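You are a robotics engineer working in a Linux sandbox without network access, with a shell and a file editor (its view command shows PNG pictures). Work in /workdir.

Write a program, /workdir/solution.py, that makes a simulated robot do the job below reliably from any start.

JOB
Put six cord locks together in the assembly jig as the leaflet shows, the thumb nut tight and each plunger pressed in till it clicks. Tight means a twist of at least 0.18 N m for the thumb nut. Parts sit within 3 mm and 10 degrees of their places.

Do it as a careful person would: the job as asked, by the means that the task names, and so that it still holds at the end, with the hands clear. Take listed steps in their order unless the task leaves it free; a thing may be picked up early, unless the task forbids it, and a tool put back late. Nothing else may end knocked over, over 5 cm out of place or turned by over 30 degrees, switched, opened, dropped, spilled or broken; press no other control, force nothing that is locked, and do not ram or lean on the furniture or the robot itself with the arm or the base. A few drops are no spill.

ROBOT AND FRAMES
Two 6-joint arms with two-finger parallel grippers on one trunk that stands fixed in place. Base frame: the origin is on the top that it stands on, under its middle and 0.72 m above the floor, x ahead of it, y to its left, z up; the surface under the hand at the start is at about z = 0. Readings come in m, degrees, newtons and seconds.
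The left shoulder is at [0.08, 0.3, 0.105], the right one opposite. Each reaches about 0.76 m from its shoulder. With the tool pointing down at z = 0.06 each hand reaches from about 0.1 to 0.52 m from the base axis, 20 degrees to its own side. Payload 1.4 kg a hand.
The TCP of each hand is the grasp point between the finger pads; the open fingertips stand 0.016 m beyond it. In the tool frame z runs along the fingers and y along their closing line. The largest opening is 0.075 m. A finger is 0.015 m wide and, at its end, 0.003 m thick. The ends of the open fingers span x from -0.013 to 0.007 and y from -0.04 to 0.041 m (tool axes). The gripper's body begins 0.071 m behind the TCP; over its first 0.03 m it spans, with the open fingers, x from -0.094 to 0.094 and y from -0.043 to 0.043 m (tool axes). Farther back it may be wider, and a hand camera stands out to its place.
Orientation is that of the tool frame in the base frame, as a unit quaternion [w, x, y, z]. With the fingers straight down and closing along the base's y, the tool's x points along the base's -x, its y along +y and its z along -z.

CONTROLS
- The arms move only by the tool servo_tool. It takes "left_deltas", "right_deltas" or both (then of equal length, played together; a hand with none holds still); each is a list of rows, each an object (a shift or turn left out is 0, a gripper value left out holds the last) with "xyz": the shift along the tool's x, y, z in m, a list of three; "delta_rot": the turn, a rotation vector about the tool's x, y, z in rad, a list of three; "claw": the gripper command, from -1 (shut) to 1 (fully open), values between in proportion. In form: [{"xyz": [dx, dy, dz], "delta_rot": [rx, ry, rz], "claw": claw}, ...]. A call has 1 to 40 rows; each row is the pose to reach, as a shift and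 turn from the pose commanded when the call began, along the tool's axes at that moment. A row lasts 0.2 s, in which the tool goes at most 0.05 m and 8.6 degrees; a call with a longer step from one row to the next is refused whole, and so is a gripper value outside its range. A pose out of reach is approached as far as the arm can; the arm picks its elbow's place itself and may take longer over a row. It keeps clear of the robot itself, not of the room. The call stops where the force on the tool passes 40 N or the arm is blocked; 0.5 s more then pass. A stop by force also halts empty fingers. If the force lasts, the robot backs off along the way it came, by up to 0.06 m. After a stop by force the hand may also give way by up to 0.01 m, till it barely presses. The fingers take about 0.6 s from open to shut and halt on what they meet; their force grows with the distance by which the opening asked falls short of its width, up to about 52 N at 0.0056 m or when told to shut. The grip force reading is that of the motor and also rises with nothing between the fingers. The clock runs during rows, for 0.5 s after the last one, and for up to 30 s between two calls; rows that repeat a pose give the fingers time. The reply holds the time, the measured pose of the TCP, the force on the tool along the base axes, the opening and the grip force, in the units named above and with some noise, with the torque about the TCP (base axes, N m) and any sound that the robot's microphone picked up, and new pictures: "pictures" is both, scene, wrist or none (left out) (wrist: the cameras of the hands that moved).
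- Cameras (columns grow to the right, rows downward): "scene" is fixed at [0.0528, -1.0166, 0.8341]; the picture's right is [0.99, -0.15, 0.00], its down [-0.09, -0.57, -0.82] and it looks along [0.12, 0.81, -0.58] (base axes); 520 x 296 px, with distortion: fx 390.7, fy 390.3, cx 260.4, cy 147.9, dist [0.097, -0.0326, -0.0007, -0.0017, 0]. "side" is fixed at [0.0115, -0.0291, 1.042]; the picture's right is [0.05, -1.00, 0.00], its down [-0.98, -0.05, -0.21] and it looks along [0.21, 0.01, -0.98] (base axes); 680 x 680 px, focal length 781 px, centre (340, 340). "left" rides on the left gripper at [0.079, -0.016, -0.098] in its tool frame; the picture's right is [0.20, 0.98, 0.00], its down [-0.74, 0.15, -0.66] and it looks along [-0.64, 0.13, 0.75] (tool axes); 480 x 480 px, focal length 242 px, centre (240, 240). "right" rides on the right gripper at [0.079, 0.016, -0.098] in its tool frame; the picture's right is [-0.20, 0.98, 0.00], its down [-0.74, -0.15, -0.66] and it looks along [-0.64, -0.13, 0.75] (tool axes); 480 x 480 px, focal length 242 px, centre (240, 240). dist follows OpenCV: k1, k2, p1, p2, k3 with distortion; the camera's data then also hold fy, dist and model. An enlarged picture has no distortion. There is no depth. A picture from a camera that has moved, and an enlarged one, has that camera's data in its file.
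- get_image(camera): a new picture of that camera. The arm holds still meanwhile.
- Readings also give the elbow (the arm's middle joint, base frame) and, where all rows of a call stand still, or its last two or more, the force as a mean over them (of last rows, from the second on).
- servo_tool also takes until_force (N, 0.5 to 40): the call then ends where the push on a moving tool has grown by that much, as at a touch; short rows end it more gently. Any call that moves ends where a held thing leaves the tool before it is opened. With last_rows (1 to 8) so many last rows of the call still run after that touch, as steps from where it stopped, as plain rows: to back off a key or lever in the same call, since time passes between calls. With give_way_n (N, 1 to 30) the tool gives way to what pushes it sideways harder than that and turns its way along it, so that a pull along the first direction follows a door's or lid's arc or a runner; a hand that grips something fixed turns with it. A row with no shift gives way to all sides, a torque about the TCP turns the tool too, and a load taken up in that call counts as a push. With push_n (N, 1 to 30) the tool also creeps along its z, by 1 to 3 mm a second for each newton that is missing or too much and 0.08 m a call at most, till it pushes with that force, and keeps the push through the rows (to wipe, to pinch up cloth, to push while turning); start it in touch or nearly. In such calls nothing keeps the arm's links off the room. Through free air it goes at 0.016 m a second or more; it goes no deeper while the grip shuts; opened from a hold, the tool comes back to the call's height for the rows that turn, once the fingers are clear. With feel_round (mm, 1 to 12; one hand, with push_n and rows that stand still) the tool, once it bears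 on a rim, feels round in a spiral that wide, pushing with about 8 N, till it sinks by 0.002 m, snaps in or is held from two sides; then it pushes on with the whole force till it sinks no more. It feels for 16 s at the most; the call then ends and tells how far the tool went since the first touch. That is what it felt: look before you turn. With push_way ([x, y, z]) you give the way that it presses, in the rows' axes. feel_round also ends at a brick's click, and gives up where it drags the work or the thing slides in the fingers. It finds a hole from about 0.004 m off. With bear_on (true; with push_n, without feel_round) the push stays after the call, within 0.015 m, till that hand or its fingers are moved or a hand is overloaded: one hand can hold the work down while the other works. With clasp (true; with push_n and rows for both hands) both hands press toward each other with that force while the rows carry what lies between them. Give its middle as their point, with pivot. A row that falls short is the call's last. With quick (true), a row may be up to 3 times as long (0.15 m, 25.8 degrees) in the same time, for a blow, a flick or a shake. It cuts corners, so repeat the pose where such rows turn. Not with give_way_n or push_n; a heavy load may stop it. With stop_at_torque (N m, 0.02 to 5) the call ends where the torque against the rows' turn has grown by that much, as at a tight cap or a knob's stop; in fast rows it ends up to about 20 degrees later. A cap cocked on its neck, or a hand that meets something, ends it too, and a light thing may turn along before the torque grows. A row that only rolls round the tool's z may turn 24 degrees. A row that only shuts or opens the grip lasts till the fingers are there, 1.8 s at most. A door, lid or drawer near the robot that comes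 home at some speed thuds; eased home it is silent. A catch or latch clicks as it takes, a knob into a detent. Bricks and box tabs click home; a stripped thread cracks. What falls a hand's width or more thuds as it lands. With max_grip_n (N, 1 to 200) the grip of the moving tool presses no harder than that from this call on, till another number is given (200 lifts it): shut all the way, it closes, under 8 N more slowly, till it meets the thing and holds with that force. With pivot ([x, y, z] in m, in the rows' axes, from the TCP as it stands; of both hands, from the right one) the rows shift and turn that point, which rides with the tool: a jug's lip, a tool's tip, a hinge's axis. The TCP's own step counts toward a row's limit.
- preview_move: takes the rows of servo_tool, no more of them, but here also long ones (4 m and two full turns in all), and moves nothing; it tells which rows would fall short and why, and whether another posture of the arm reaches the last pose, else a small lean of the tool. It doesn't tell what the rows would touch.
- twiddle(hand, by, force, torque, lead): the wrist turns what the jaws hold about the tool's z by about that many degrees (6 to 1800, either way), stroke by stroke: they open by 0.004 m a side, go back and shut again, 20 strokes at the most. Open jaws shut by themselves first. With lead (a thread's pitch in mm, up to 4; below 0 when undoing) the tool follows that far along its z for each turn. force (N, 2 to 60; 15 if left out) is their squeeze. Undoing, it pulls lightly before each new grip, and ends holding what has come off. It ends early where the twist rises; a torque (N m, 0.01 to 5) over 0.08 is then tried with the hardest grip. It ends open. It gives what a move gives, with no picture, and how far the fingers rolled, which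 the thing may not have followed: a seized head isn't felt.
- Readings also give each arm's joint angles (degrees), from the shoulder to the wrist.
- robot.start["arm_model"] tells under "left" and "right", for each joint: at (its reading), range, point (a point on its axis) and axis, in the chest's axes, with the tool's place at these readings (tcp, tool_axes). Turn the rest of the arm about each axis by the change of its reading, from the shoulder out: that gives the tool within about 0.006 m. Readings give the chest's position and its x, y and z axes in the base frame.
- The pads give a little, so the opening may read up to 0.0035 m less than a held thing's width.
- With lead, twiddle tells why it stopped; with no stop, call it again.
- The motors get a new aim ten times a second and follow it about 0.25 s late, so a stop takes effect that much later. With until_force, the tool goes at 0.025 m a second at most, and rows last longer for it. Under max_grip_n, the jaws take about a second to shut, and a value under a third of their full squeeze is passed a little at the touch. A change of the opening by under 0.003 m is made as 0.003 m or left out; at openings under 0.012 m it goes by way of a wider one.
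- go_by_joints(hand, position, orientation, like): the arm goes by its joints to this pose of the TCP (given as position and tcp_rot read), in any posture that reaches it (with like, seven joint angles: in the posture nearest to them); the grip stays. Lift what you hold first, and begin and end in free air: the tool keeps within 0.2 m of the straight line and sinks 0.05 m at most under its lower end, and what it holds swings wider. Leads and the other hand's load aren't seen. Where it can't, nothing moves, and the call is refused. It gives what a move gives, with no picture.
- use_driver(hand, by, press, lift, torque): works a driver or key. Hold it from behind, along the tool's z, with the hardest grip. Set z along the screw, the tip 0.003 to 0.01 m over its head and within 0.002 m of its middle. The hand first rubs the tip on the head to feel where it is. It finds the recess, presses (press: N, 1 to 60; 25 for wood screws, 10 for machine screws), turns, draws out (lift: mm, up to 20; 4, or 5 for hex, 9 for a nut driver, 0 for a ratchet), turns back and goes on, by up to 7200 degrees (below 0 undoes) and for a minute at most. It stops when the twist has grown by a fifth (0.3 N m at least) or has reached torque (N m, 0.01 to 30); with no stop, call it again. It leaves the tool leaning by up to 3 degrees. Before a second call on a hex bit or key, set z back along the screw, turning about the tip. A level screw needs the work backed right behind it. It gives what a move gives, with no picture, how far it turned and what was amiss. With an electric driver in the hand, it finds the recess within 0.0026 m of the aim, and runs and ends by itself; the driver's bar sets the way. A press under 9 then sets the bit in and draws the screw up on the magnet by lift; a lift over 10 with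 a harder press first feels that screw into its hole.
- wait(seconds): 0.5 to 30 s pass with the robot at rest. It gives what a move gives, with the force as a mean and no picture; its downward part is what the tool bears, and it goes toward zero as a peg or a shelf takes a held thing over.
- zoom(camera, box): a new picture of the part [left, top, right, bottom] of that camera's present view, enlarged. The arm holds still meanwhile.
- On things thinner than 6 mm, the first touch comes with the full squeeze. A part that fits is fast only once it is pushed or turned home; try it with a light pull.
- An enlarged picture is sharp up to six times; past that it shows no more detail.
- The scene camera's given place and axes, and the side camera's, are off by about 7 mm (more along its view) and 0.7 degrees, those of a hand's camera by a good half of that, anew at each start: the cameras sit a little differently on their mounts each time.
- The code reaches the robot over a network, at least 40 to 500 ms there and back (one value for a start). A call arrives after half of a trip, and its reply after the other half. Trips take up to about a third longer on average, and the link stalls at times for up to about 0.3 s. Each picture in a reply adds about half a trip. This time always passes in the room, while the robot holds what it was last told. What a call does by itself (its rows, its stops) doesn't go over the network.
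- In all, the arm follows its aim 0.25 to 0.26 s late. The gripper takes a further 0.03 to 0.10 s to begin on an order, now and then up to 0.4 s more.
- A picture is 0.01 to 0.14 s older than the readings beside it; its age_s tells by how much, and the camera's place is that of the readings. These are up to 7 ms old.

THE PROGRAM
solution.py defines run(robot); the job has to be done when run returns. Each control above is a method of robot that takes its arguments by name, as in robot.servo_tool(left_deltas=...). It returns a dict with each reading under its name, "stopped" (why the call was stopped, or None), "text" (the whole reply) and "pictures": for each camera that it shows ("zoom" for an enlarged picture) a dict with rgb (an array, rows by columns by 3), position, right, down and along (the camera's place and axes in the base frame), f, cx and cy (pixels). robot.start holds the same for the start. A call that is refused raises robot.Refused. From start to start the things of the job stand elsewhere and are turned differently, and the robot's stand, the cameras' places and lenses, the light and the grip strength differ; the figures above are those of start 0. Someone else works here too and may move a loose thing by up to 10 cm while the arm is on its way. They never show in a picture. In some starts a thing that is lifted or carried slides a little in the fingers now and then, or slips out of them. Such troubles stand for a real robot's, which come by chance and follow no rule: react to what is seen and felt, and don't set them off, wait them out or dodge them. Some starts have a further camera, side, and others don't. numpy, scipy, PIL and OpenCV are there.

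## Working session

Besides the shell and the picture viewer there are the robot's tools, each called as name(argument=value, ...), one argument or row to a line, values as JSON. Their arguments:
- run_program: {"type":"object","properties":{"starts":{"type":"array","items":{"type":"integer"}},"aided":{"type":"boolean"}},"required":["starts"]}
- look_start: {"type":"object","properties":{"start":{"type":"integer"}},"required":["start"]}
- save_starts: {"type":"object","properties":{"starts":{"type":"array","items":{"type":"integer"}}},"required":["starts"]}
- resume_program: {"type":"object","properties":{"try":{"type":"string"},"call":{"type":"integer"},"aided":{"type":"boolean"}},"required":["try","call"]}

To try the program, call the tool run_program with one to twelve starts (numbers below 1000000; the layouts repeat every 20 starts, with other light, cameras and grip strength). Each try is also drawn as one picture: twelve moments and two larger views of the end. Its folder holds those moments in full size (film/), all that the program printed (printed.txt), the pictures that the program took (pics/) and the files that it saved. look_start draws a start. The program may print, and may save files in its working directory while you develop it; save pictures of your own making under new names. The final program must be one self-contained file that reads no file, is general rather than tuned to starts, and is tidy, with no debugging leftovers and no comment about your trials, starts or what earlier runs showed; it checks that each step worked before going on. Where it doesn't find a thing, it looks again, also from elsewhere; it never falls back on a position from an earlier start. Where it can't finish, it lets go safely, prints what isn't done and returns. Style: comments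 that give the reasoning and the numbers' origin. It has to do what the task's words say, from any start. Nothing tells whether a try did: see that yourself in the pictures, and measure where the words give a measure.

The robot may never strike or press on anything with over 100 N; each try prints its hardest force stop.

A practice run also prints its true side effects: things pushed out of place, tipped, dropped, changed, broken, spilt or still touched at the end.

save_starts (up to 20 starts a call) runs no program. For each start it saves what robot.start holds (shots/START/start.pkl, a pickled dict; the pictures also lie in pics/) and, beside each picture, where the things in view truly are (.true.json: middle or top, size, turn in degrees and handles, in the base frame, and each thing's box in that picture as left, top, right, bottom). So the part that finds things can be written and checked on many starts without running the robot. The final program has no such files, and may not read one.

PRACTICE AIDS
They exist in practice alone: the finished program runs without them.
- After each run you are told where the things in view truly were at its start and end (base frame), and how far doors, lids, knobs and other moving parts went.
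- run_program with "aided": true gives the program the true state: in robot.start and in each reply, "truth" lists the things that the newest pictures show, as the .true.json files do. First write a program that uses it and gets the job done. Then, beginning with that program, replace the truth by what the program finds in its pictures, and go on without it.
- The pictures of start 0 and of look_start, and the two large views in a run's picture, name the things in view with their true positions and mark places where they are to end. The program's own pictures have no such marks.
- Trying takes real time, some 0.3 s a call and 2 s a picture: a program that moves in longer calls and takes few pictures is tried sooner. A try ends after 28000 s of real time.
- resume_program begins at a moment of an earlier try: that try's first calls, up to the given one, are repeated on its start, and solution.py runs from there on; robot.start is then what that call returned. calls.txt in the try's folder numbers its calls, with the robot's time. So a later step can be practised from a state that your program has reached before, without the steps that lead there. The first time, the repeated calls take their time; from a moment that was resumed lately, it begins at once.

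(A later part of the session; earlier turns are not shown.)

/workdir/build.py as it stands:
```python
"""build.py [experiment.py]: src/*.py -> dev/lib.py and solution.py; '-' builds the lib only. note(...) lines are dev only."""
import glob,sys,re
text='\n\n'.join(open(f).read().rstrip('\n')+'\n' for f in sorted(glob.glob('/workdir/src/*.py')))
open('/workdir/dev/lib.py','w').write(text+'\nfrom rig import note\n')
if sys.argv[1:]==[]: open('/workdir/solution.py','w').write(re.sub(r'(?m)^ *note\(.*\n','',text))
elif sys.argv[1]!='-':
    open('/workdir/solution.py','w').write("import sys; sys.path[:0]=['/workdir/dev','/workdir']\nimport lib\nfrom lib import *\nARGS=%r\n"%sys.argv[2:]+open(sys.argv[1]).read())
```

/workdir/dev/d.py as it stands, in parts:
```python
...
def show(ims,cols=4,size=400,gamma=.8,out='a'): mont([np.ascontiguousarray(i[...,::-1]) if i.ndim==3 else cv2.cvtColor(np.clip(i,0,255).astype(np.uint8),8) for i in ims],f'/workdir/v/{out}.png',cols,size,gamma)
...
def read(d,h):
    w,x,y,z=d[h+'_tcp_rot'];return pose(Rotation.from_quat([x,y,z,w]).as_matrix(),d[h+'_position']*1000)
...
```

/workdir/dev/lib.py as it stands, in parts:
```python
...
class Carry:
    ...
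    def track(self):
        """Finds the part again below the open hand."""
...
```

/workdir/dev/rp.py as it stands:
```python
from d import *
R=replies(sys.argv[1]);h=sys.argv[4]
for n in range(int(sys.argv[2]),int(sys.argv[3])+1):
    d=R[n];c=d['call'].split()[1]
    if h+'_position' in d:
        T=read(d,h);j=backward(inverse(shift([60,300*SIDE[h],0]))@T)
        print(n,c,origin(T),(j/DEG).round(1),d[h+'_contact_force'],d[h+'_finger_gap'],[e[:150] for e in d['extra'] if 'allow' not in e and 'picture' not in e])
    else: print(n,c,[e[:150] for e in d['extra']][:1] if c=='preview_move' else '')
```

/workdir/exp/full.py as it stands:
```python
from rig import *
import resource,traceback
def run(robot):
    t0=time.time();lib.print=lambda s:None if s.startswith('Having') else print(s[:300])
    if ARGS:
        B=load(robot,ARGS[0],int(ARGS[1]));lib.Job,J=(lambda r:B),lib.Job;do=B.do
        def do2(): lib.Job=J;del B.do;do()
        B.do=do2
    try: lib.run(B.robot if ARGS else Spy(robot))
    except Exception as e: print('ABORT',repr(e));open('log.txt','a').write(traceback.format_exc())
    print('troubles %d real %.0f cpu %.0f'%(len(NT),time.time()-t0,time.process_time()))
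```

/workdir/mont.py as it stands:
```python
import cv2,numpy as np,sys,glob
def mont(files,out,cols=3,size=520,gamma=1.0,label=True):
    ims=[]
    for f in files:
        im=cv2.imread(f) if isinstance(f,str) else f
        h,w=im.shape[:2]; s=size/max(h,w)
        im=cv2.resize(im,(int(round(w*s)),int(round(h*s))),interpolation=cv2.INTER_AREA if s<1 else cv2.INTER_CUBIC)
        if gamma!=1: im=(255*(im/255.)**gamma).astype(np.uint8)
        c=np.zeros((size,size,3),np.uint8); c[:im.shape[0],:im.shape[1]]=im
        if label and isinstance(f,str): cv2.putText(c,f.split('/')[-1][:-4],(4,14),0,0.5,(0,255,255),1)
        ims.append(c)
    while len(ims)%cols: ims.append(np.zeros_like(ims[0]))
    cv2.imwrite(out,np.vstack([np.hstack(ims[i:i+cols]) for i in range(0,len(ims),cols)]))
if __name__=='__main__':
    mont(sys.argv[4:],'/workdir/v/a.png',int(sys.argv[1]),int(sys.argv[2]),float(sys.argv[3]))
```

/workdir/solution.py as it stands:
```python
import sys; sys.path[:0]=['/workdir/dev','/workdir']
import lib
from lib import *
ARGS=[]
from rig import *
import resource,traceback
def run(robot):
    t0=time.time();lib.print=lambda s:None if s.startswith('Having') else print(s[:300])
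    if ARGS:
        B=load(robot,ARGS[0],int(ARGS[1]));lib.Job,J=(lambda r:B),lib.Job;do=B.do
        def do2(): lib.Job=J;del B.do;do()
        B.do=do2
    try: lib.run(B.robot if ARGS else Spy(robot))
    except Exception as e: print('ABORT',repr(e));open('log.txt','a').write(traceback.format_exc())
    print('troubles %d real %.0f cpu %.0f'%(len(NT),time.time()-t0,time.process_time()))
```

```bash
cd /workdir/dev && python3 rp.py 050_start3009 122 131 right | cut -c1-150; python3 rp.py 050_start3003 686 691 right | cut -c1-150; n=$(grep " move " ../runs/050_start3009/log.txt | awk '$1<1163{n=$1} END{print n}'); cd ..; W=120 ./lg 050_start3009 $n $((n+25)); cd dev; python3 - <<'EOF'
from d import *
import os
fs=[]
for r,ns in (('3009',(116,125,130)),('3003',(687,692)),('3002',(495,)),('74592',(561,565))):
    for n in ns: fs+=glob.glob(f'/workdir/runs/050_start{r}/v/{n:04d}*.jpg')
t=[f for f in sorted(glob.glob('/workdir/runs/050_start3009/v/*track.jpg')) if int(os.path.basename(f)[:4])<1163][-2:]
show([cv2.imread(f)[...,::-1] for f in fs+t],5,320)
EOF
```

```text
122 servo_tool [ 266.  -329.5  192.7] [ -8.2 -20.3  15.3 -15.    0.1   0.2] [ 0.5 -1.   1.8] 0.075 []
123 get_image 
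124 servo_tool [ 266.  -329.5  192.7] [ -8.2 -20.3  15.3 -15.    0.1   0.2] [0.3 0.3 0.9] 0.075 []
125 zoom 
126 servo_tool [ 266.  -329.5  192.7] [ -8.2 -20.3  15.3 -15.    0.1   0.2] [ 1.7 -0.8  1.5] 0.075 []
127 servo_tool [ 266.  -329.5  192.7] [ -8.2 -20.3  15.3 -15.    0.1   0.2] [1.7 0.7 1.3] 0.075 []
128 servo_tool [ 266.  -329.5  192.7] [ -8.2 -20.3  15.3 -15.    0.1   0.2] [ 1.6 -1.   2.3] 0.075 []
129 get_image 
130 zoom 
131 servo_tool [ 266.  -329.5  192.7] [ -8.2 -20.3  15.3 -15.    0.1   0.2] [0.3 0.6 0.9] 0.075 []
686 servo_tool [496.3 -28.9  26.6] [ 29.8  47.4 -29.6 -36.5  16.7  43.4] [-1.8 -1.2 -0.7] 0.0191 []
687 zoom 
688 servo_tool [495.6 -28.8  28.8] [ 29.9  47.  -29.3 -36.6  16.4  43. ] [3.2 1.1 2. ] 0.0 []
689 servo_tool [495.4 -28.9  28.4] [ 29.9  46.9 -29.2 -36.7  16.4  43. ] [1.8 0.6 1.9] 0.0191 []
690 servo_tool [494.7 -28.8  50. ] [ 30.   46.7 -33.6 -32.   16.2  42.5] [-3.1 -1.7 -0.5] 0.0191 []
691 servo_tool [448.7  -5.7  69.3] [ 43.5  32.1 -10.6 -38.4  -3.7  97.4] [3.8 2.4 0.2] 0.0749 []
1107 head 21.25 0.65
1107 move plunger [512.62 -137.87 6.05] 19.82 right False [-0.99 -0. 0.1 ]
1112 track 0.81 0.56 [-0.33 0.79 0.06]
1113 lag [1.12 0.33 1.97]
1114 track 0.82 0.56 [-0.15 0.42 0.03]
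1115 lag [-0.34 -0.01 0.78]
1116 track 0.81 0.52 [0.19 -1.03 -0.08]
1117 lag [0.56 -0.11 1.21]
1118 track 0.83 0.54 [0.26 0.02 0. ]
1119 lag [0.39 0.1 0.54]
1120 lag [0.22 0.22 0.38]
1121 track 0.85 0.43 [-0.24 -0.76 -0.07]
1121 down [0.28 0.61 0.23]
1124 lag [0.2 -0.12 2.47]
```

View /workdir/v/a.png

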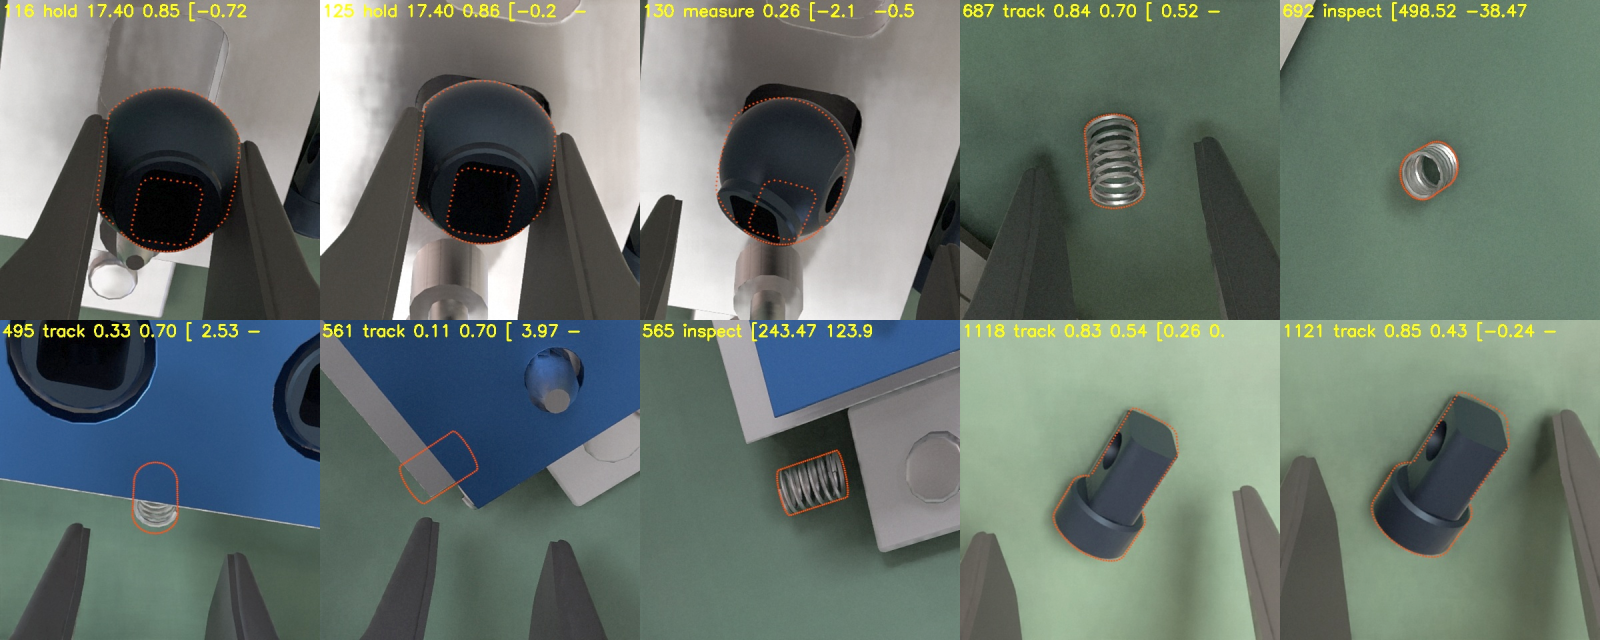

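```bash
cd /workdir/dev && python3 rp.py 050_start3009 122 131 left | cut -c1-250; grep -E "^12[678] " ../runs/050_start3009/replies.txt | cut -c1-200;  python3 rp.py 050_start3009 1119 1126 right | cut -c1-200; python3 rp.py 050_start3002 492 498 left | cut -c1-200; python3 rp.py 050_start74592 558 563 left | cut -c1-200
```

```text
122 servo_tool [273.1  17.5  48.2] [-57.   27.2  -1.8 -25.6  -0.3 -36. ] [ 3.4 -4.6  0.6] 0.0174 []
123 get_image 
124 servo_tool [273.8  18.5  38.3] [-57.   27.7  -0.2 -27.6   0.1 -35.9] [ 0.9 -0.2  1.8] 0.0174 []
125 zoom 
126 servo_tool [273.5  19.   38. ] [-57.   27.7  -0.1 -27.6  -0.  -35.9] [0.1 0.2 1.2] 0.0294 []
127 servo_tool [273.5  20.   58.7] [-56.9  26.6  -3.2 -23.4  -0.  -35.9] [-0.8  1.  -2.4] 0.0294 []
128 servo_tool [273.6  17.4  64.2] [-57.4  27.   -5.  -22.1   0.9 -34.1] [-1.   2.8 -0.6] 0.0356 []
129 get_image 
130 zoom 
131 servo_tool [267.2 329.9 193.6] [  7.9 -20.2  15.1 -15.1   0.3  -0.2] [ 1.8 -1.5  2.2] 0.0356 []
126 servo_tool {'left_deltas': (1, {'claw': np.float64(-0.19999999999999996)}), 'max_grip_n': 200} || clock: 242.5 | left_position: [0.2735, 0.019, 0.038] | left_tcp_rot: [0.0, 0.725, 0.689, 0.0] | le
127 servo_tool {'left_deltas': (2, {'xyz': [0.0014371819686977575, 0.0005795020882534914, -0.022852412710385274], 'delta_rot': [0.002976375515969053, 0.0035026584121293234, 0.001016474712123966]})} ||
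128 servo_tool {'left_deltas': (5, {'xyz': [-0.0019529056324951739, -0.00019329301380764717, -0.004383114117939172], 'delta_rot': [-0.00911294236316049, 0.008409543984717298, -0.025855174048239116], '
1119 servo_tool [ 512.2 -137.5   25.2] [ 25.2  49.  -32.2 -20.5  -0.8  79.5] [-9.1 -3.3 -0.7] 0.0328 []
1120 servo_tool [ 512.2 -137.4   22.2] [ 25.3  49.  -31.5 -21.2  -0.9  79.4] [0.8 1.3 1.5] 0.0328 []
1121 zoom 
1122 servo_tool [ 512.1 -136.9   22. ] [ 25.3  49.  -31.5 -21.2  -0.9  79.3] [ 1.3 -0.1  0.7] 0.0 []
1123 servo_tool [ 512.  -136.9   21.7] [ 25.3  49.  -31.4 -21.3  -0.9  79.3] [1. 0. 0.] 0.033 []
1124 servo_tool [ 511.9 -136.7   41.6] [ 25.3  48.9 -35.8 -16.8  -0.8  79.3] [-2.  -1.4 -1.4] 0.033 []
1125 servo_tool [ 479.3 -108.7   72.6] [ 29.8  40.6 -28.6 -12.2  -0.2 108.9] [-0.5 -1.  -1.5] 0.075 []
1126 zoom 
492 servo_tool [300.   99.5  46. ] [-35.8  15.2  14.9 -34.4   0.5  32.2] [-0.1  0.1  0.9] 0.0194 []
493 zoom 
494 servo_tool [301.5  99.6  40.4] [-35.7  16.5  14.6 -34.7   0.5  31.7] [-3.5  1.3 -0.3] 0.0194 []
495 zoom 
496 servo_tool [299.8 101.4  31.5] [-35.5  16.3  17.  -37.2   0.2  31.6] [ 4.  -2.4 16.2] 0.0194 []
497 servo_tool [297.8 102.2  29. ] [-35.5  16.3  17.6 -37.5   0.   31.5] [ 3.3 -1.6 28.4] 0.0194 []
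498 servo_tool [295.  103.7  48.7] [-35.7  14.1  15.8 -33.7   0.2  31.5] [ 0.4  0.7 -0.7] 0.0194 []
558 servo_tool [247.2 122.6  43.6] [-34.5   5.9  27.5 -27.8   1.2  81.6] [-0.2  0.5  1.4] 0.0162 []
559 zoom 
560 servo_tool [245.7 122.9  37.8] [-34.6   6.2  28.6 -29.    1.2  81.7] [0.5 0.7 1.4] 0.0162 []
561 zoom 
562 servo_tool [244.1 124.5  29.9] [-34.    6.5  30.4 -31.    0.3  81.1] [ 2.2  4.3 21.7] 0.0159 []
563 servo_tool [243.2 124.   50.6] [-34.5   4.8  27.1 -26.1   0.8  81.5] [ 0.   0.  -2.2] 0.0162 []
```

```bash
cd /workdir && ls && wc -l src/* && python3 build.py exp/full.py && python3 -c "import ast;ast.parse(open('solution.py').read())" && cat src/d_arm.py
```

```text
build.py
dev
exp
lg
mem.txt
mont.py
pics
runs
sc
shots
solution.py
src
src_bak_032
src_bak_035
src_bak_042
src_bak_044
src_bak_048
start0
v
    19 src/a_head.py
   125 src/b_geometry.py
    55 src/c_body.py
   226 src/d_arm.py
   113 src/e_view.py
   242 src/f_calib.py
   121 src/g_shapes.py
   249 src/h_parts.py
   220 src/i_scene.py
   277 src/j_plan.py
   202 src/k_bench.py
   217 src/l_hands.py
   342 src/m_job.py
  2408 total
# ---------------------------------------------------------------------------------------------
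# One arm: where it truly is, how it moves, what its camera sees
# ---------------------------------------------------------------------------------------------

class Trouble(Exception):
    """A step did not work; the caller looks again and has another go."""

    def __init__(self, what, gravity=1):
        super().__init__(what)
        self.gravity = gravity      # how much patience it uses up


# What separates the true arm from its readings, as expected values and spreads. In order: the
# foot's tilt and shift, the joints' zeros, their sag per N m of the arm's own weight, the fingers'
# shift from the wrist, and the camera's tilt and shift on its mount.
FOOT, ZEROS, SAG, HAND, MOUNT = slice(0, 6), slice(6, 12), slice(12, 18), slice(18, 21), slice(21, 27)
USUAL_ERRORS = np.r_[np.zeros(12), np.array([0, .045, .04, .5, 1.2, 0]) * DEG, np.zeros(9)]
ERROR_SPREAD = np.r_[[DEG] * 3, [3] * 3, np.array([.5, .6, .6, 2.5, 2.5, 2.5]) * DEG,
                     np.array([.01, .035, .06, .35, .7, .01]) * DEG, [1.5] * 3, [DEG] * 3, 4, 4, 8]
GIVE = np.array([.15, .15, .15, 2.8, 2.8, 2.8]) * DEG   # per N m, from the readings while pressing
YAW_PLAY = .14 * DEG    # the first joint's backlash either way, which no reading shows
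# Rough masses (kg) and their places for links 2 to 6; the sag figures take up their scale.
LINK_MASSES = [(1.47, [20, 0, 237]), (.98, [140, 0, 420]), (.47, [300, 0, 375]),
               (.4, [265, 0, 350]), (.6, [265, 0, 270])]
PARKED = np.array([8, -20, 15, -15, 0, 0]) * DEG
PICTURE = 480       # pixels along each side of a hand camera's picture


def camera_pose(picture):
    axes = Rotation.from_matrix(np.c_[picture['right'], picture['down'], picture['along']])
    return pose(axes.as_matrix(), np.array(picture['position']) * 1000)


def weight_torques(joints):
    links = link_poses(joints)
    torques, load, moment = np.zeros_like(joints), 0, 0
    for k in range(5, 0, -1):
        mass, place = LINK_MASSES[k - 1]
        load, moment = load + mass, moment + mass * carry(links[k], place)[..., 0, :]
        lever = moment - load * carry(links[k], JOINT_POINTS[k])[..., 0, :]
        axis = links[k][..., :3, :3] @ JOINT_AXES[k]
        torques[..., k] = 9.81e-3 * (axis[..., 1] * lever[..., 0] - axis[..., 0] * lever[..., 1])
    return torques


def give_under_push(joints):
    """How far each joint gives way for each newton that pushes the fingertips up. They lie 44 mm
    off the soft wrist's axis, so a plain push down would swing them aside."""
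    steps = np.eye(6) * 1e-3
    return GIVE * carry(forward(joints + steps) - forward(joints), TIP * Z)[:, 0, 2]


class Arm:
    def __init__(self, robot, hand):
        self.robot, self.hand, self.side = robot, hand, SIDE[hand]
        s = self.side
        self.mirror = np.array([s, 1, 1, 1, s, s])
        self.foot = shift([60, 300 * s, 0])
        self.mounts = []                    # the camera's pose on the hand, by each reply with a picture
        self.errors = USUAL_ERRORS.copy()
        self.refused, self.bumps = [], []   # postures that the robot turned down, or was stopped in
        self.lag = np.zeros(3)              # what the short moves since the last long one fell short by
        self.heard_click = False
        picture = robot.start['pictures'][hand]
        self.focal, self.mat = picture['f'], mat_tints(picture['rgb'])
        self.note(robot.start)
        self.aim = self.read    # where the last command would bring a free hand, as read

    # -- true poses from readings, and back --

    def tool_at(self, joints, errors=None):
        errors = self.errors if errors is None else errors
        true = joints + errors[ZEROS] + errors[SAG] * weight_torques(joints)
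        return self.foot @ nudge(errors[FOOT]) @ forward(true) @ shift(errors[HAND])

    def joints_for(self, tools):
        foot, hand = self.foot @ nudge(self.errors[FOOT]), shift(self.errors[HAND])
        true = backward(inverse(foot) @ tools @ inverse(hand)) - self.errors[ZEROS]
        return true - self.errors[SAG] * weight_torques(true)

    def mount(self, errors=None):
        return self.given_mount @ nudge((self.errors if errors is None else errors)[MOUNT])

    @property
    def tool(self):
        return self.tool_at(self.joints)

    def note(self, reply):
        self.reply = reply
        w, x, y, z = reply[self.hand + '_tcp_rot']
        self.read = pose(Rotation.from_quat([x, y, z, w]).as_matrix(),
                         np.array(reply[self.hand + '_position']) * 1000)
        self.joints = backward(inverse(self.foot) @ self.read)
        self.gap = reply[self.hand + '_finger_gap'] * 1000
        self.force = reply[self.hand + '_contact_force'][2]     # upward, and about the upright
        self.twist = reply[self.hand + '_wrist_torque'][2]
        text = reply.get('text', '')
        self.stopped = reply.get('stopped') or 'out of reach' in text
        self.heard_click |= bool(re.search('heard:.*(snap|click)', text))
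        if picture := reply.get('pictures', {}).get(self.hand):
            self.mounts.append(inverse(self.read) @ camera_pose(picture))
            mean = np.mean(self.mounts, 0)      # a single reading is rounded to about 0.2 mm
            self.given_mount = pose(Rotation.from_matrix(mean[:3, :3]).as_matrix(), origin(mean))

    # -- moving --

    def rows(self, path):
        steps = inverse(self.aim) @ self.foot @ forward(path)
        spins = rotation_vector(steps)
        for before, spin in zip(spins, spins[1:]):
            if length(spin - before) > np.pi:       # past half a turn it goes on the same way round
                spin -= 2 * np.pi * unit(spin)
        return [{'xyz': (origin(step) / 1000).tolist(), 'delta_rot': spin.tolist()}
                for step, spin in zip(steps, spins)]

    def servo(self, rows, **options):
        try:
            self.note(self.robot.servo_tool(**{self.hand + '_deltas': rows}, **options))
        except self.robot.Refused as refusal:
            raise Trouble(f'a move was refused: {refusal}') from refusal

    def send(self, path, gap=None, **options):
        """Plays rows of joint angles. The aim follows the command, touching or not."""
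        rows = self.rows(path)
        if gap is not None:
            rows[-1]['claw'] = 2 * gap / WIDEST - 1
        self.servo(rows, **options)
        self.aim = self.read if self.stopped else self.foot @ forward(path[-1])

    def allows(self, path):
        """Near its own body the robot has the last word; what it turns down is remembered."""
        if body_room(self, path).min() > SURELY_CLEAR:
            return True
        path = path[::-(len(path) // 40 + 1)][::-1]
        answer = self.robot.preview_move(**{self.hand + '_deltas': self.rows(path)})['text']
        if short := re.search(r'fall short: row (\d+)', answer):
            self.refused.append(path[int(short[1]) - 1])
        return not short

    def allows_posture(self, joints):
        parked = PARKED * self.mirror
        way = np.vstack([np.linspace(self.joints, parked, 9)[1:], np.linspace(parked, joints, 25)[1:]])
        if body_room(self, joints[None])[0] > SURELY_CLEAR or self.allows(way):
            return True
        self.refused.append(joints)
        return False

    def check_slip(self):
        if 'left the tool' in self.reply['text']:
            raise Trouble(f'a part has slipped out of the {self.hand} hand')

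    def follow(self, path, gap=None, **options):
        """Goes through free air. Calls are kept short, so that none turns by half a turn."""
        pieces = np.array_split(path, (len(path) + 19) // 20)
        self.lag = np.zeros(3)
        for piece in pieces:
            came = np.vstack([self.joints, piece])
            self.send(piece, **(dict(options, gap=gap) if piece is pieces[-1] else {}))
            self.check_slip()
            if self.stopped or length(origin(self.aim) - origin(self.read)) > 12:
                self.bumps.append(self.joints)
                aimed = backward(inverse(self.foot) @ self.aim)
                note('held', origin(self.aim) - origin(self.read), self.reply['text'][:300])
                self.send(came[abs(came[1:] - aimed).max(1).argmin()::-1])
                self.aim = self.read
                raise Trouble(f'the {self.hand} arm was held up', 3)
            self.aim = self.read

    def reach(self, tool, gap=None, step=12):
        """A short straight move. It goes by the difference from the reading, so that it also takes
        out what the soft joints have left undone. If that adds up, the hand is pressing on something.
        A lift is given more leeway, since a stretched arm overshoots by up to 7 mm."""
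        change, leeway = inverse(self.tool) @ tool, 12 if (tool - self.tool)[2, 3] > 10 else 6
        count = 1 + int(max(length(origin(change)) / step, length(rotation_vector(change)) / (6 * DEG)))
        path = self.joints_for(between(self.tool, tool, count))
        if joint_room(path).min() < -DEG or not self.allows(path):
            raise Trouble(f"the {self.hand} arm can't get there")
        self.send(path, gap)
        self.check_slip()
        self.lag += origin(self.aim) - origin(self.read)
        self.aim = self.read
        note('lag', self.lag)
        if self.stopped or length(self.lag) > leeway:
            if not self.stopped:
                self.aim = shift(self.lag) @ self.read
            self.lag = np.zeros(3)
            raise Trouble(f'something is in the way of the {self.hand} hand')

    def ease(self):
        """Stops pressing."""
        self.aim, self.lag = shift(self.lag) @ self.read, np.zeros(3)
        self.send(self.joints[None])

    def close_in(self, tool, attempt):
        """Each new aim scatters the hand by half a millimetre, so later corrections go part way."""
        self.reach(between(self.tool, tool, min(attempt + 1, 2))[0])

    def settle(self, tool, within):
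        for attempt in range(5):
            if length(origin(self.tool) - origin(tool)) > within:
                self.close_in(tool, attempt)

    def set_fingers(self, gap, squeeze=200):
        self.servo([{'claw': 2 * gap / WIDEST - 1}], max_grip_n=squeeze)

    def view(self, box=None):
        """A new picture, or an enlarged part of one."""
        if box is None:
            return View(self, self.robot.get_image(camera=self.hand)['pictures'][self.hand])
        return View(self, self.robot.zoom(camera=self.hand, box=box)['pictures']['zoom'])

    def close_up(self, point, across=0):
        """An enlarged picture (six times at most) that shows so many mm around a point."""
        x, y, z = carry(inverse(self.tool @ self.mount()), point)[0]
        size = int(np.clip(across * self.focal * length(np.array([x, y, z])) / z ** 2, PICTURE / 6, PICTURE))
        left, top = np.clip(self.focal * np.array([x, y]) / z + (PICTURE - size) / 2, 0, PICTURE - size)
        return self.view(box=[int(left), int(top), int(left) + size, int(top) + size])


def joint_steps(first, last):
    """Rows from one posture to another, eased at both ends and within 50 mm and 8.6 degrees."""
    tools = forward(np.linspace(first, last, 13))
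    shifted = length(np.diff(origin(tools), axis=0)).max() / 45
    turned = length(rotation_vector(inverse(tools[:-1]) @ tools[1:])).max() / (7.8 * DEG)
    speeds = np.r_[.2, .5, np.ones(int(12 * max(shifted, turned))), .5, .2, .05]
    return first + np.cumsum(speeds)[:, None] / speeds.sum() * (last - first)
```

```bash
cd /workdir && cat src/e_view.py src/f_calib.py
```

```text
# ---------------------------------------------------------------------------------------------
# Pictures
# ---------------------------------------------------------------------------------------------

DIM = np.log(40)    # darker pixels have no colour to go by


def smooth(image, sigma):
    return cv2.GaussianBlur(image.astype(np.float32), (0, 0), sigma)


def tints_of(rgb, sigma):
    """Red over green, blue over green, and green, as logarithms. Black counts as the mat's colour."""
    logs = np.log(smooth(rgb, sigma) + np.float32([3.9, 5, 4.4]))
    return np.dstack([logs[..., ::2] - logs[..., 1:2], logs[..., 1]])


def mat_tints(rgb):
    """How the green mat looks to one camera. A colour cast trades red for blue and keeps their sum."""
    tints = tints_of(np.asarray(rgb), 2)
    red, blue, light = cv2.split(tints)
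    return np.median(tints[(abs(red + blue + .41) < .17) & (abs(red - blue + .11) < .45) & (light > DIM)], 0)


def ramp(values, none, full):
    return np.clip((values - none) / (full - none), 0, 1)


def disc(radius):
    return cv2.getStructuringElement(cv2.MORPH_ELLIPSE, (2 * int(radius) + 1,) * 2)


def sample(image, pixels, border=cv2.BORDER_CONSTANT):
    """The image's values at any array of (column, row); zero outside it."""
    count = pixels.size // 2
    table = np.zeros((count // 512 + 1, 512, 2), np.float32)    # remap wants a small picture
    table.reshape(-1, 2)[:count] = np.clip(pixels.reshape(-1, 2), -9, 9000)
    values = cv2.remap(np.asarray(image, np.float32), table, None, cv2.INTER_LINEAR, borderMode=border)
    return values.reshape((-1,) + image.shape[2:])[:count].reshape(pixels.shape[:-1] + image.shape[2:])


def steepest_rise(image, pixels, normals, reach):
    """Along each normal, within reach: how far off the image rises fastest, and how fast."""
    offsets = np.arange(-reach - 2.5, reach + 2.6, .5)
    profiles = sample(image, pixels[:, None] + normals[:, None] * offsets[:, None])
    slopes = 2 * gaussian_filter1d(profiles, 1.5, order=1, axis=1)[:, 4:-4]
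    best = slopes[:, 1:-1].argmax(1) + 1
    before, peak, after = (slopes[np.arange(len(best)), best + k] for k in (-1, 0, 1))
    summit = np.clip(.25 * (before - after) / np.minimum(before - 2 * peak + after, -1e-9), -.5, .5)
    return offsets[4 + best] + summit, peak * (peak >= np.maximum(before, after))


def solve(misfits, start, expected, spread, rounds=3):
    """Least squares with a prior. Misfits come in units of their noise; large ones count less."""
    steps = np.diag(spread) * 1e-3
    misfit = misfits(start)
    slopes = np.array([misfits(start + step) - misfit for step in steps]).T / 1e-3
    change = np.zeros(len(start))
    for _ in range(rounds):
        weighted = slopes.T / (1 + (misfit + slopes @ change) ** 2 / 4)
        change = -np.linalg.solve(weighted @ slopes + np.eye(len(start)),
                                  weighted @ misfit + (start - expected) / spread)
    return start + change * spread


class View:
    """A picture of a hand camera, with the posture in which it was taken."""

    def __init__(self, arm, picture):
        self.arm, self.gap, self.mat = arm, arm.gap, arm.mat
        self.rgb = np.ascontiguousarray(picture['rgb'], np.uint8)
        self.focal, self.centre = picture['f'], np.array([picture['cx'], picture['cy']]) - .5
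        self.given = camera_pose(picture)
        self.place()

    def place(self, yaw_play=0):
        self.joints = backward(inverse(self.arm.foot) @ self.given @ inverse(self.arm.given_mount))
        self.tool = self.arm.tool_at(self.joints + np.r_[yaw_play, np.zeros(5)])
        self.camera = self.tool @ self.arm.mount()

    def pixels(self, points):
        seen = (points - origin(self.camera)) @ self.camera[:3, :3]
        return self.focal * seen[..., :2] / np.maximum(seen[..., 2:], 5) + self.centre

    def scale(self, points):
        """Pixels per mm at these points."""
        return self.focal / np.maximum((points - origin(self.camera)) @ self.camera[:3, 2], 5)

    def normals(self, points, tangents):
        """In the picture: to the right of the way along an edge, outward for anticlockwise rims."""
        along = unit(self.pixels(points + tangents * .1) - self.pixels(points))
        return np.stack([-along[..., 1], along[..., 0]], -1)

    def open_part(self, margin):
        """1 where the picture shows the room, 0 within so many mm of the camera's own hand."""
        mask = np.zeros(self.rgb.shape[:2], np.uint8)
        mask[3:-3, 3:-3] = 1
        balls = np.vstack([fingers(self.gap), palm() + [0, 0, 0, 2]])
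        centres = carry(self.tool, balls[:, :3])
        sight = unit(centres - origin(self.camera))
        across = unit(np.cross(sight, self.camera[:3, 0]))
        angles = np.arange(12)[:, None, None] * 30 * DEG
        rims = np.cos(angles) * across + np.sin(angles) * np.cross(sight, across)
        for outline in self.pixels(centres + rims * (balls[:, 3:] + margin)).swapaxes(0, 1):
            cv2.fillConvexPoly(mask, outline.round().astype(np.int32), 0)
        return mask

    def tints(self, sigma=.7):
        """Redness, blueness and brightness, all as logarithms and relative to the bench mat."""
        tints = tints_of(self.rgb, sigma)
        few = tints[::4, ::4].reshape(-1, 3)
        mat = few[(abs(few - self.mat)[:, :2] < .125).all(1) & (few[:, 2] > DIM)]
        return cv2.split(tints - (np.median(mat, 0) if len(mat) > 200 else self.mat))
# ---------------------------------------------------------------------------------------------
# Calibration: the arms' errors and the places of the jig and the two trays, solved together
# ---------------------------------------------------------------------------------------------

# Width, length and height of what is fixed to the bench, measured in pictures from all sides.
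FIXTURES = {'jig': (52, 280, 16), 'ball tray': (44, 224, 9), 'plunger tray': (76, 216, 8)}
# The middle of what a hand's camera sees of the last 1.2 mm of each open finger.
TIP_MARKS = {side: np.array([5.4, side * (WIDEST / 2 + 1.4), 15.3]) for side in (1, -1)}
# The part of the bench that is mapped: all that the arms can reach.
MAP_CORNER, MAP_SIZE = np.array([-70, -560]), np.array([700, 1120])


@cache
def map_points(cell, height):
    x, y = np.meshgrid(*(np.arange(0, size, cell, np.float32) for size in MAP_SIZE))
    return np.dstack([x + MAP_CORNER[0], y + MAP_CORNER[1], np.full_like(x, height)])


def paleness(view):
    """Near 1 on the aluminium jig and the cream trays, which are redder than the mat and bright."""
    red, _, light = view.tints(1)
    return ramp(red, .08, .18) * ramp(red, .6, .45) * ramp(light, -.45, -.2)


def creaminess(view):
    """Tells the trays (red exceeds blue by 0.23) from the jig (by 0.09)."""
    red, blue, _ = view.tints(1)
    return ramp(red - blue, .12, .18)


def greenness(view):
    """Near 1 on the mat, in light or shade."""
    red, blue, _ = view.tints()
    return ramp(np.hypot(red, blue), .16, .08)


def blueness(view):
    """Near 1 on the keeper bar."""
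    red, blue, _ = view.tints()
    return ramp(blue, .3, .45) * ramp(red, -.15, -.3)


def top_view(views, images, points):
    """The mean of the images at these points; near views count more."""
    total = weights = 1e-9
    for view, image in zip(views, images):
        pixels = view.pixels(points)
        weight = sample(view.open_part(3), pixels) * (250 / length(points - origin(view.camera))) ** 4
        total, weights = total + weight * sample(image, pixels), weights + weight
    return (total / (weights + .01)).astype(np.float32)


def best_rectangle(thing, ground, cell, width, long):
    """Where two top views best show a rectangle with ground on every side: (score, x, y, yaw)."""
    side = int(length(MAP_SIZE) / cell)
    across, along = (2 * round(size / cell / 2 - .5) + 1 for size in (width, long))
    found = []
    for yaw in np.arange(-90, 90, 1.5) * DEG:
        frame = flat(*(MAP_SIZE / 2 / cell), yaw) @ shift([-side / 2, -side / 2, 0])
        inside, around = (cv2.warpAffine(plan, frame[:2, [0, 1, 3]], (side, side),
                                         flags=cv2.WARP_INVERSE_MAP | cv2.INTER_LINEAR)
                          for plan in (thing, ground))
        scores = cv2.blur(inside, (across, along)) ** 2
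        for axis, size, strip in ((1, across, (3, along)), (0, along, (across, 3))):
            beside = .25 + .75 * cv2.blur(around, strip)
            scores *= np.sqrt(np.roll(beside, size // 2 + 2, axis) * np.roll(beside, -(size // 2) - 2, axis))
        _, score, _, at = cv2.minMaxLoc(scores)
        found.append((score, *(MAP_CORNER + cell * carry(frame, [*at, 0])[0, :2]), yaw))
    return max(found)


def top_rim(width, long, height, spacing=6):
    """Points round a block's top, with the way along the rim at each."""
    corners = np.array([[1, -1], [1, 1], [-1, 1], [-1, -1], [1, -1]]) * [width / 2, long / 2]
    points, tangents = [], []
    for first, last in zip(corners, corners[1:]):
        along = unit(last - first)
        count = max(int(length(last - first) / spacing), 14)
        points.append(np.c_[np.linspace(first + 4 * along, last - 4 * along, count), [height] * count])
        tangents.append(np.tile(np.r_[along, 0], (count, 1)))
    return np.vstack(points), np.vstack(tangents)


def tip_direction(close_ups, side):
    """The direction (camera frame) to an open fingertip's mark. In close-ups from several postures
    the grey finger stays put, while all around it shows the green mat in at least one."""
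    view = close_ups[0]
    greens = np.array([smooth(each.rgb @ [-1., 1, 0], 1) for each in close_ups])
    mat = np.percentile(np.percentile(greens, 70, axis=0), 60)
    green = window = cv2.normalize(np.minimum(greens.max(0), mat), None, 0, 255, cv2.NORM_MINMAX, cv2.CV_8U)
    ends = view.pixels(carry(view.tool, [[6, side * 39, TIP - 5], [6, side * 39, TIP]]))
    outward = unit(ends[1] - ends[0])
    for _ in range(2):      # the second threshold is taken from right around the tip
        grey = green < cv2.threshold(window, 0, 1, cv2.THRESH_OTSU)[0]
        _, labels, stats, _ = cv2.connectedComponentsWithStats(grey.astype(np.uint8))
        finger = np.argwhere(labels == 1 + stats[1:, cv2.CC_STAT_AREA].argmax())[:, ::-1]
        mark = finger[finger @ outward > (finger @ outward).max() - 12].mean(0)
        window = cv2.getRectSubPix(green, (60, 60), tuple(mark - 15 * outward))
    return (mark - view.centre) / view.focal


class Calibration:
    def __init__(self, arms, views, close_ups):
        self.arms, self.views = arms, views
        self.tips = {(arm, side): tip_direction(some, side) for (arm, side), some in close_ups.items()}
        self.places = None      # x, y and yaw of each fixture
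        self.blooms = np.zeros(len(arms))   # how far bright things spread in each camera (pixels)

    @property
    def fixtures(self):
        return dict(zip(FIXTURES, flat(*self.places.T)))

    def find_fixtures(self, pale):
        """Rough places from top views. Each tray fits over the other in part, so they are sought
        in both orders, with the first one wiped out."""
        views, points = self.views, map_points(4, 10)
        cream = top_view(views, (image * creaminess(view) for view, image in zip(views, pale)), points)
        grey = top_view(views, pale, points) - cream
        ground = top_view(views, map(greenness, views), map_points(4, 5))

        def find(*trays):
            found, left = {'jig': best_rectangle(grey, ground, 4, *FIXTURES['jig'][:2])}, cream.copy()
            for name in trays:
                size = np.array(FIXTURES[name][:2])
                found[name] = best_rectangle(left, 1 - cream - grey, 4, *size)
                local = carry(inverse(flat(*found[name][1:])), points)
                left[(abs(local[..., :2]) < size / 2 + 6).all(-1)] = 0
            return np.array([found[name] for name in FIXTURES])

        best = max(find('ball tray', 'plunger tray'), find('plunger tray', 'ball tray'),
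                   key=lambda rows: rows[:, 0].prod())
        note('fixtures', 0, best[:, 0])
        if best[:, 0].min() < .1:
            raise Trouble("the jig or a tray isn't to be seen")
        self.places = best[:, 1:]

    def jig_slip(self):
        """How far the jig lies along itself from where it is taken to be. Its tabs can pass for
        its ends, so this goes by where the mat begins beside them."""
        long = FIXTURES['jig'][1]
        x, y = np.meshgrid(np.r_[-23:-14, 15:24], np.arange(-200, 201))
        points = carry(self.fixtures['jig'], np.dstack([x, y, 0 * x + FIXTURES['jig'][2]]))
        mat = top_view(self.views, map(greenness, self.views), points)
        slope = gaussian_filter1d(mat.mean(1), 1, order=1)
        return (slope[long:] - slope[:-long]).argmax() + long / 2 - 200

    def match_rims(self, view, pale, reach):
        """Rows of: fixture, point on it (3), where its edge is seen (2), the edge's normal (2)."""
        rows, clear = [], view.open_part(1 + reach / 3)
        for k, (size, place) in enumerate(zip(FIXTURES.values(), self.fixtures.values())):
            local, tangents = top_rim(*size)
            points = carry(place, local)
            pixels, normals = view.pixels(points), view.normals(points, tangents @ place[:3, :3].T)
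            if reach > 4:
                offsets, rise = steepest_rise(-smooth(pale, reach / 8), pixels, normals, reach)
                good = rise > .8 / (reach + 8)
            else:
                offsets, rise = steepest_rise(-view.rgb[..., 0].astype('f'), pixels, normals, reach)
                # The foot of a side wall that shows only narrowly would blur into the rim.
                wall = ((view.pixels(points * [1, 1, 0]) - pixels) * normals).sum(1)
                good = (rise > 5) & ((wall < 0) | (wall > reach + 2))
            seen = pixels + offsets[:, None] * normals
            good &= (sample(clear, seen) == 1) & (sample(pale, seen - 3 * normals) > .5)
            good &= length(points - origin(view.camera)) < 450
            rows.append(np.c_[np.full(len(local), k), local, seen, normals][good])
        return np.vstack(rows)

    def adjust(self, matches, noise):
        """One step of the joint fit. Returns the edges' median misfit in pixels."""
        views, rows = self.views, np.vstack(matches)
        owner = np.repeat(np.arange(len(views)), [len(m) for m in matches])
        hand = np.array([self.arms.index(view.arm) for view in views])
        joints = np.array([view.joints for view in views])
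        focals = np.array([view.focal for view in views])[owner, None]
        cuts = np.cumsum([len(USUAL_ERRORS)] * 2 + [self.places.size, 2])

        def misfits(unknowns):
            *errors, places, blooms, plays = np.split(unknowns, cuts)
            cameras, marks = np.zeros((len(views), 4, 4)), []
            for k, arm in enumerate(self.arms):
                mount, own = arm.mount(errors[k]), hand == k
                cameras[own] = arm.tool_at((joints + np.outer(plays, np.eye(6)[0]))[own], errors[k]) @ mount
                for side, mark in TIP_MARKS.items():
                    x, y, z = carry(inverse(mount), mark)[0]
                    marks += list((np.array([x, y]) / z - self.tips[arm, side]) * arm.focal)
            relative = inverse(cameras)[:, None] @ flat(*places.reshape(-1, 3).T)
            relative = relative[owner, rows[:, 0].astype(int)]
            seen = np.einsum('nij,nj->ni', relative[:, :3, :3], rows[:, 1:4]) + origin(relative)
            pixels = focals * seen[:, :2] / seen[:, 2:] + (PICTURE - 1) / 2
            edges = ((pixels - rows[:, 4:6]) * rows[:, 6:8]).sum(1) + blooms[hand[owner]]
            return np.r_[edges, np.tile(marks, 30)] / noise     # a close-up is worth many edges

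        rest = np.r_[self.places.ravel(), self.blooms, np.zeros(len(views))]
        unknowns = solve(misfits, np.r_[self.arms[0].errors, self.arms[1].errors, rest],
                         np.r_[USUAL_ERRORS, USUAL_ERRORS, rest],
                         np.r_[ERROR_SPREAD, ERROR_SPREAD, [50, 50, .3] * len(FIXTURES), .3, .3,
                               np.full(len(views), YAW_PLAY)], rounds=5)
        self.arms[0].errors, self.arms[1].errors, places, self.blooms, plays = np.split(unknowns, cuts)
        self.places = places.reshape(-1, 3)
        for view, play in zip(views, plays):
            view.place(play)
        return np.median(abs(misfits(unknowns))) * noise

    def fit(self):
        """Matches the fixtures' rims in all views, first loosely and then ever more tightly."""
        pale = [paleness(view) for view in self.views]
        self.find_fixtures(pale)
        for reach in (24, 16, 8, 5, 3, 2, 2):
            if reach == 5:
                self.places[0, :2] += self.fixtures['jig'][:2, 1] * self.jig_slip()
            matches = [self.match_rims(view, image, reach) for view, image in zip(self.views, pale)]
            misfit = self.adjust(matches, reach / 6)
        rows = np.vstack(matches)
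        halves = np.array(list(FIXTURES.values()))[rows[:, 0].astype(int), :2] / 2
        sides = np.c_[rows[:, 0], np.trunc(rows[:, 1:3] / halves) + 1]
        _, per_side = np.unique(sides, axis=0, return_counts=True)
        note('sides', misfit, per_side)
        if misfit > .3 or (per_side >= 6).sum() < 4 * len(FIXTURES) or abs(self.jig_slip()) > 2:
            raise Trouble("the pictures don't agree on where the jig and the trays are")
        if any(length(arm.errors[HAND]) > 5 for arm in self.arms):
            raise Trouble("the fingertips aren't seen where they can be")

    def locate(self, view):
        """Sets a whole picture right by the fixtures' rims in it, and returns that correction."""
        pale, camera, places = paleness(view), view.camera, flat(*self.places.T)
        pivot, change = shift(carry(view.tool, TIP * Z)[0]), np.zeros(7)

        def correction(seven):
            return turn(Z, seven[6], origin(view.arm.foot)) @ pivot @ nudge(seven[:6]) @ inverse(pivot)

        for reach in (4, 3, 2):
            rows = self.match_rims(view, pale, reach)
            points = carry(places[rows[:, 0].astype(int)], rows[:, None, 1:4])[:, 0]

            def misfits(seven):
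                view.camera = correction(seven) @ camera
                off = ((view.pixels(points) - rows[:, 4:6]) * rows[:, 6:8]).sum(1)
                return (off + self.blooms[self.arms.index(view.arm)]) / (reach / 6)

            change = solve(misfits, change, np.zeros(7), np.r_[[.2 * DEG] * 3, [.5] * 3, YAW_PLAY])
            view.camera = correction(change) @ camera
        return correction(change)
```

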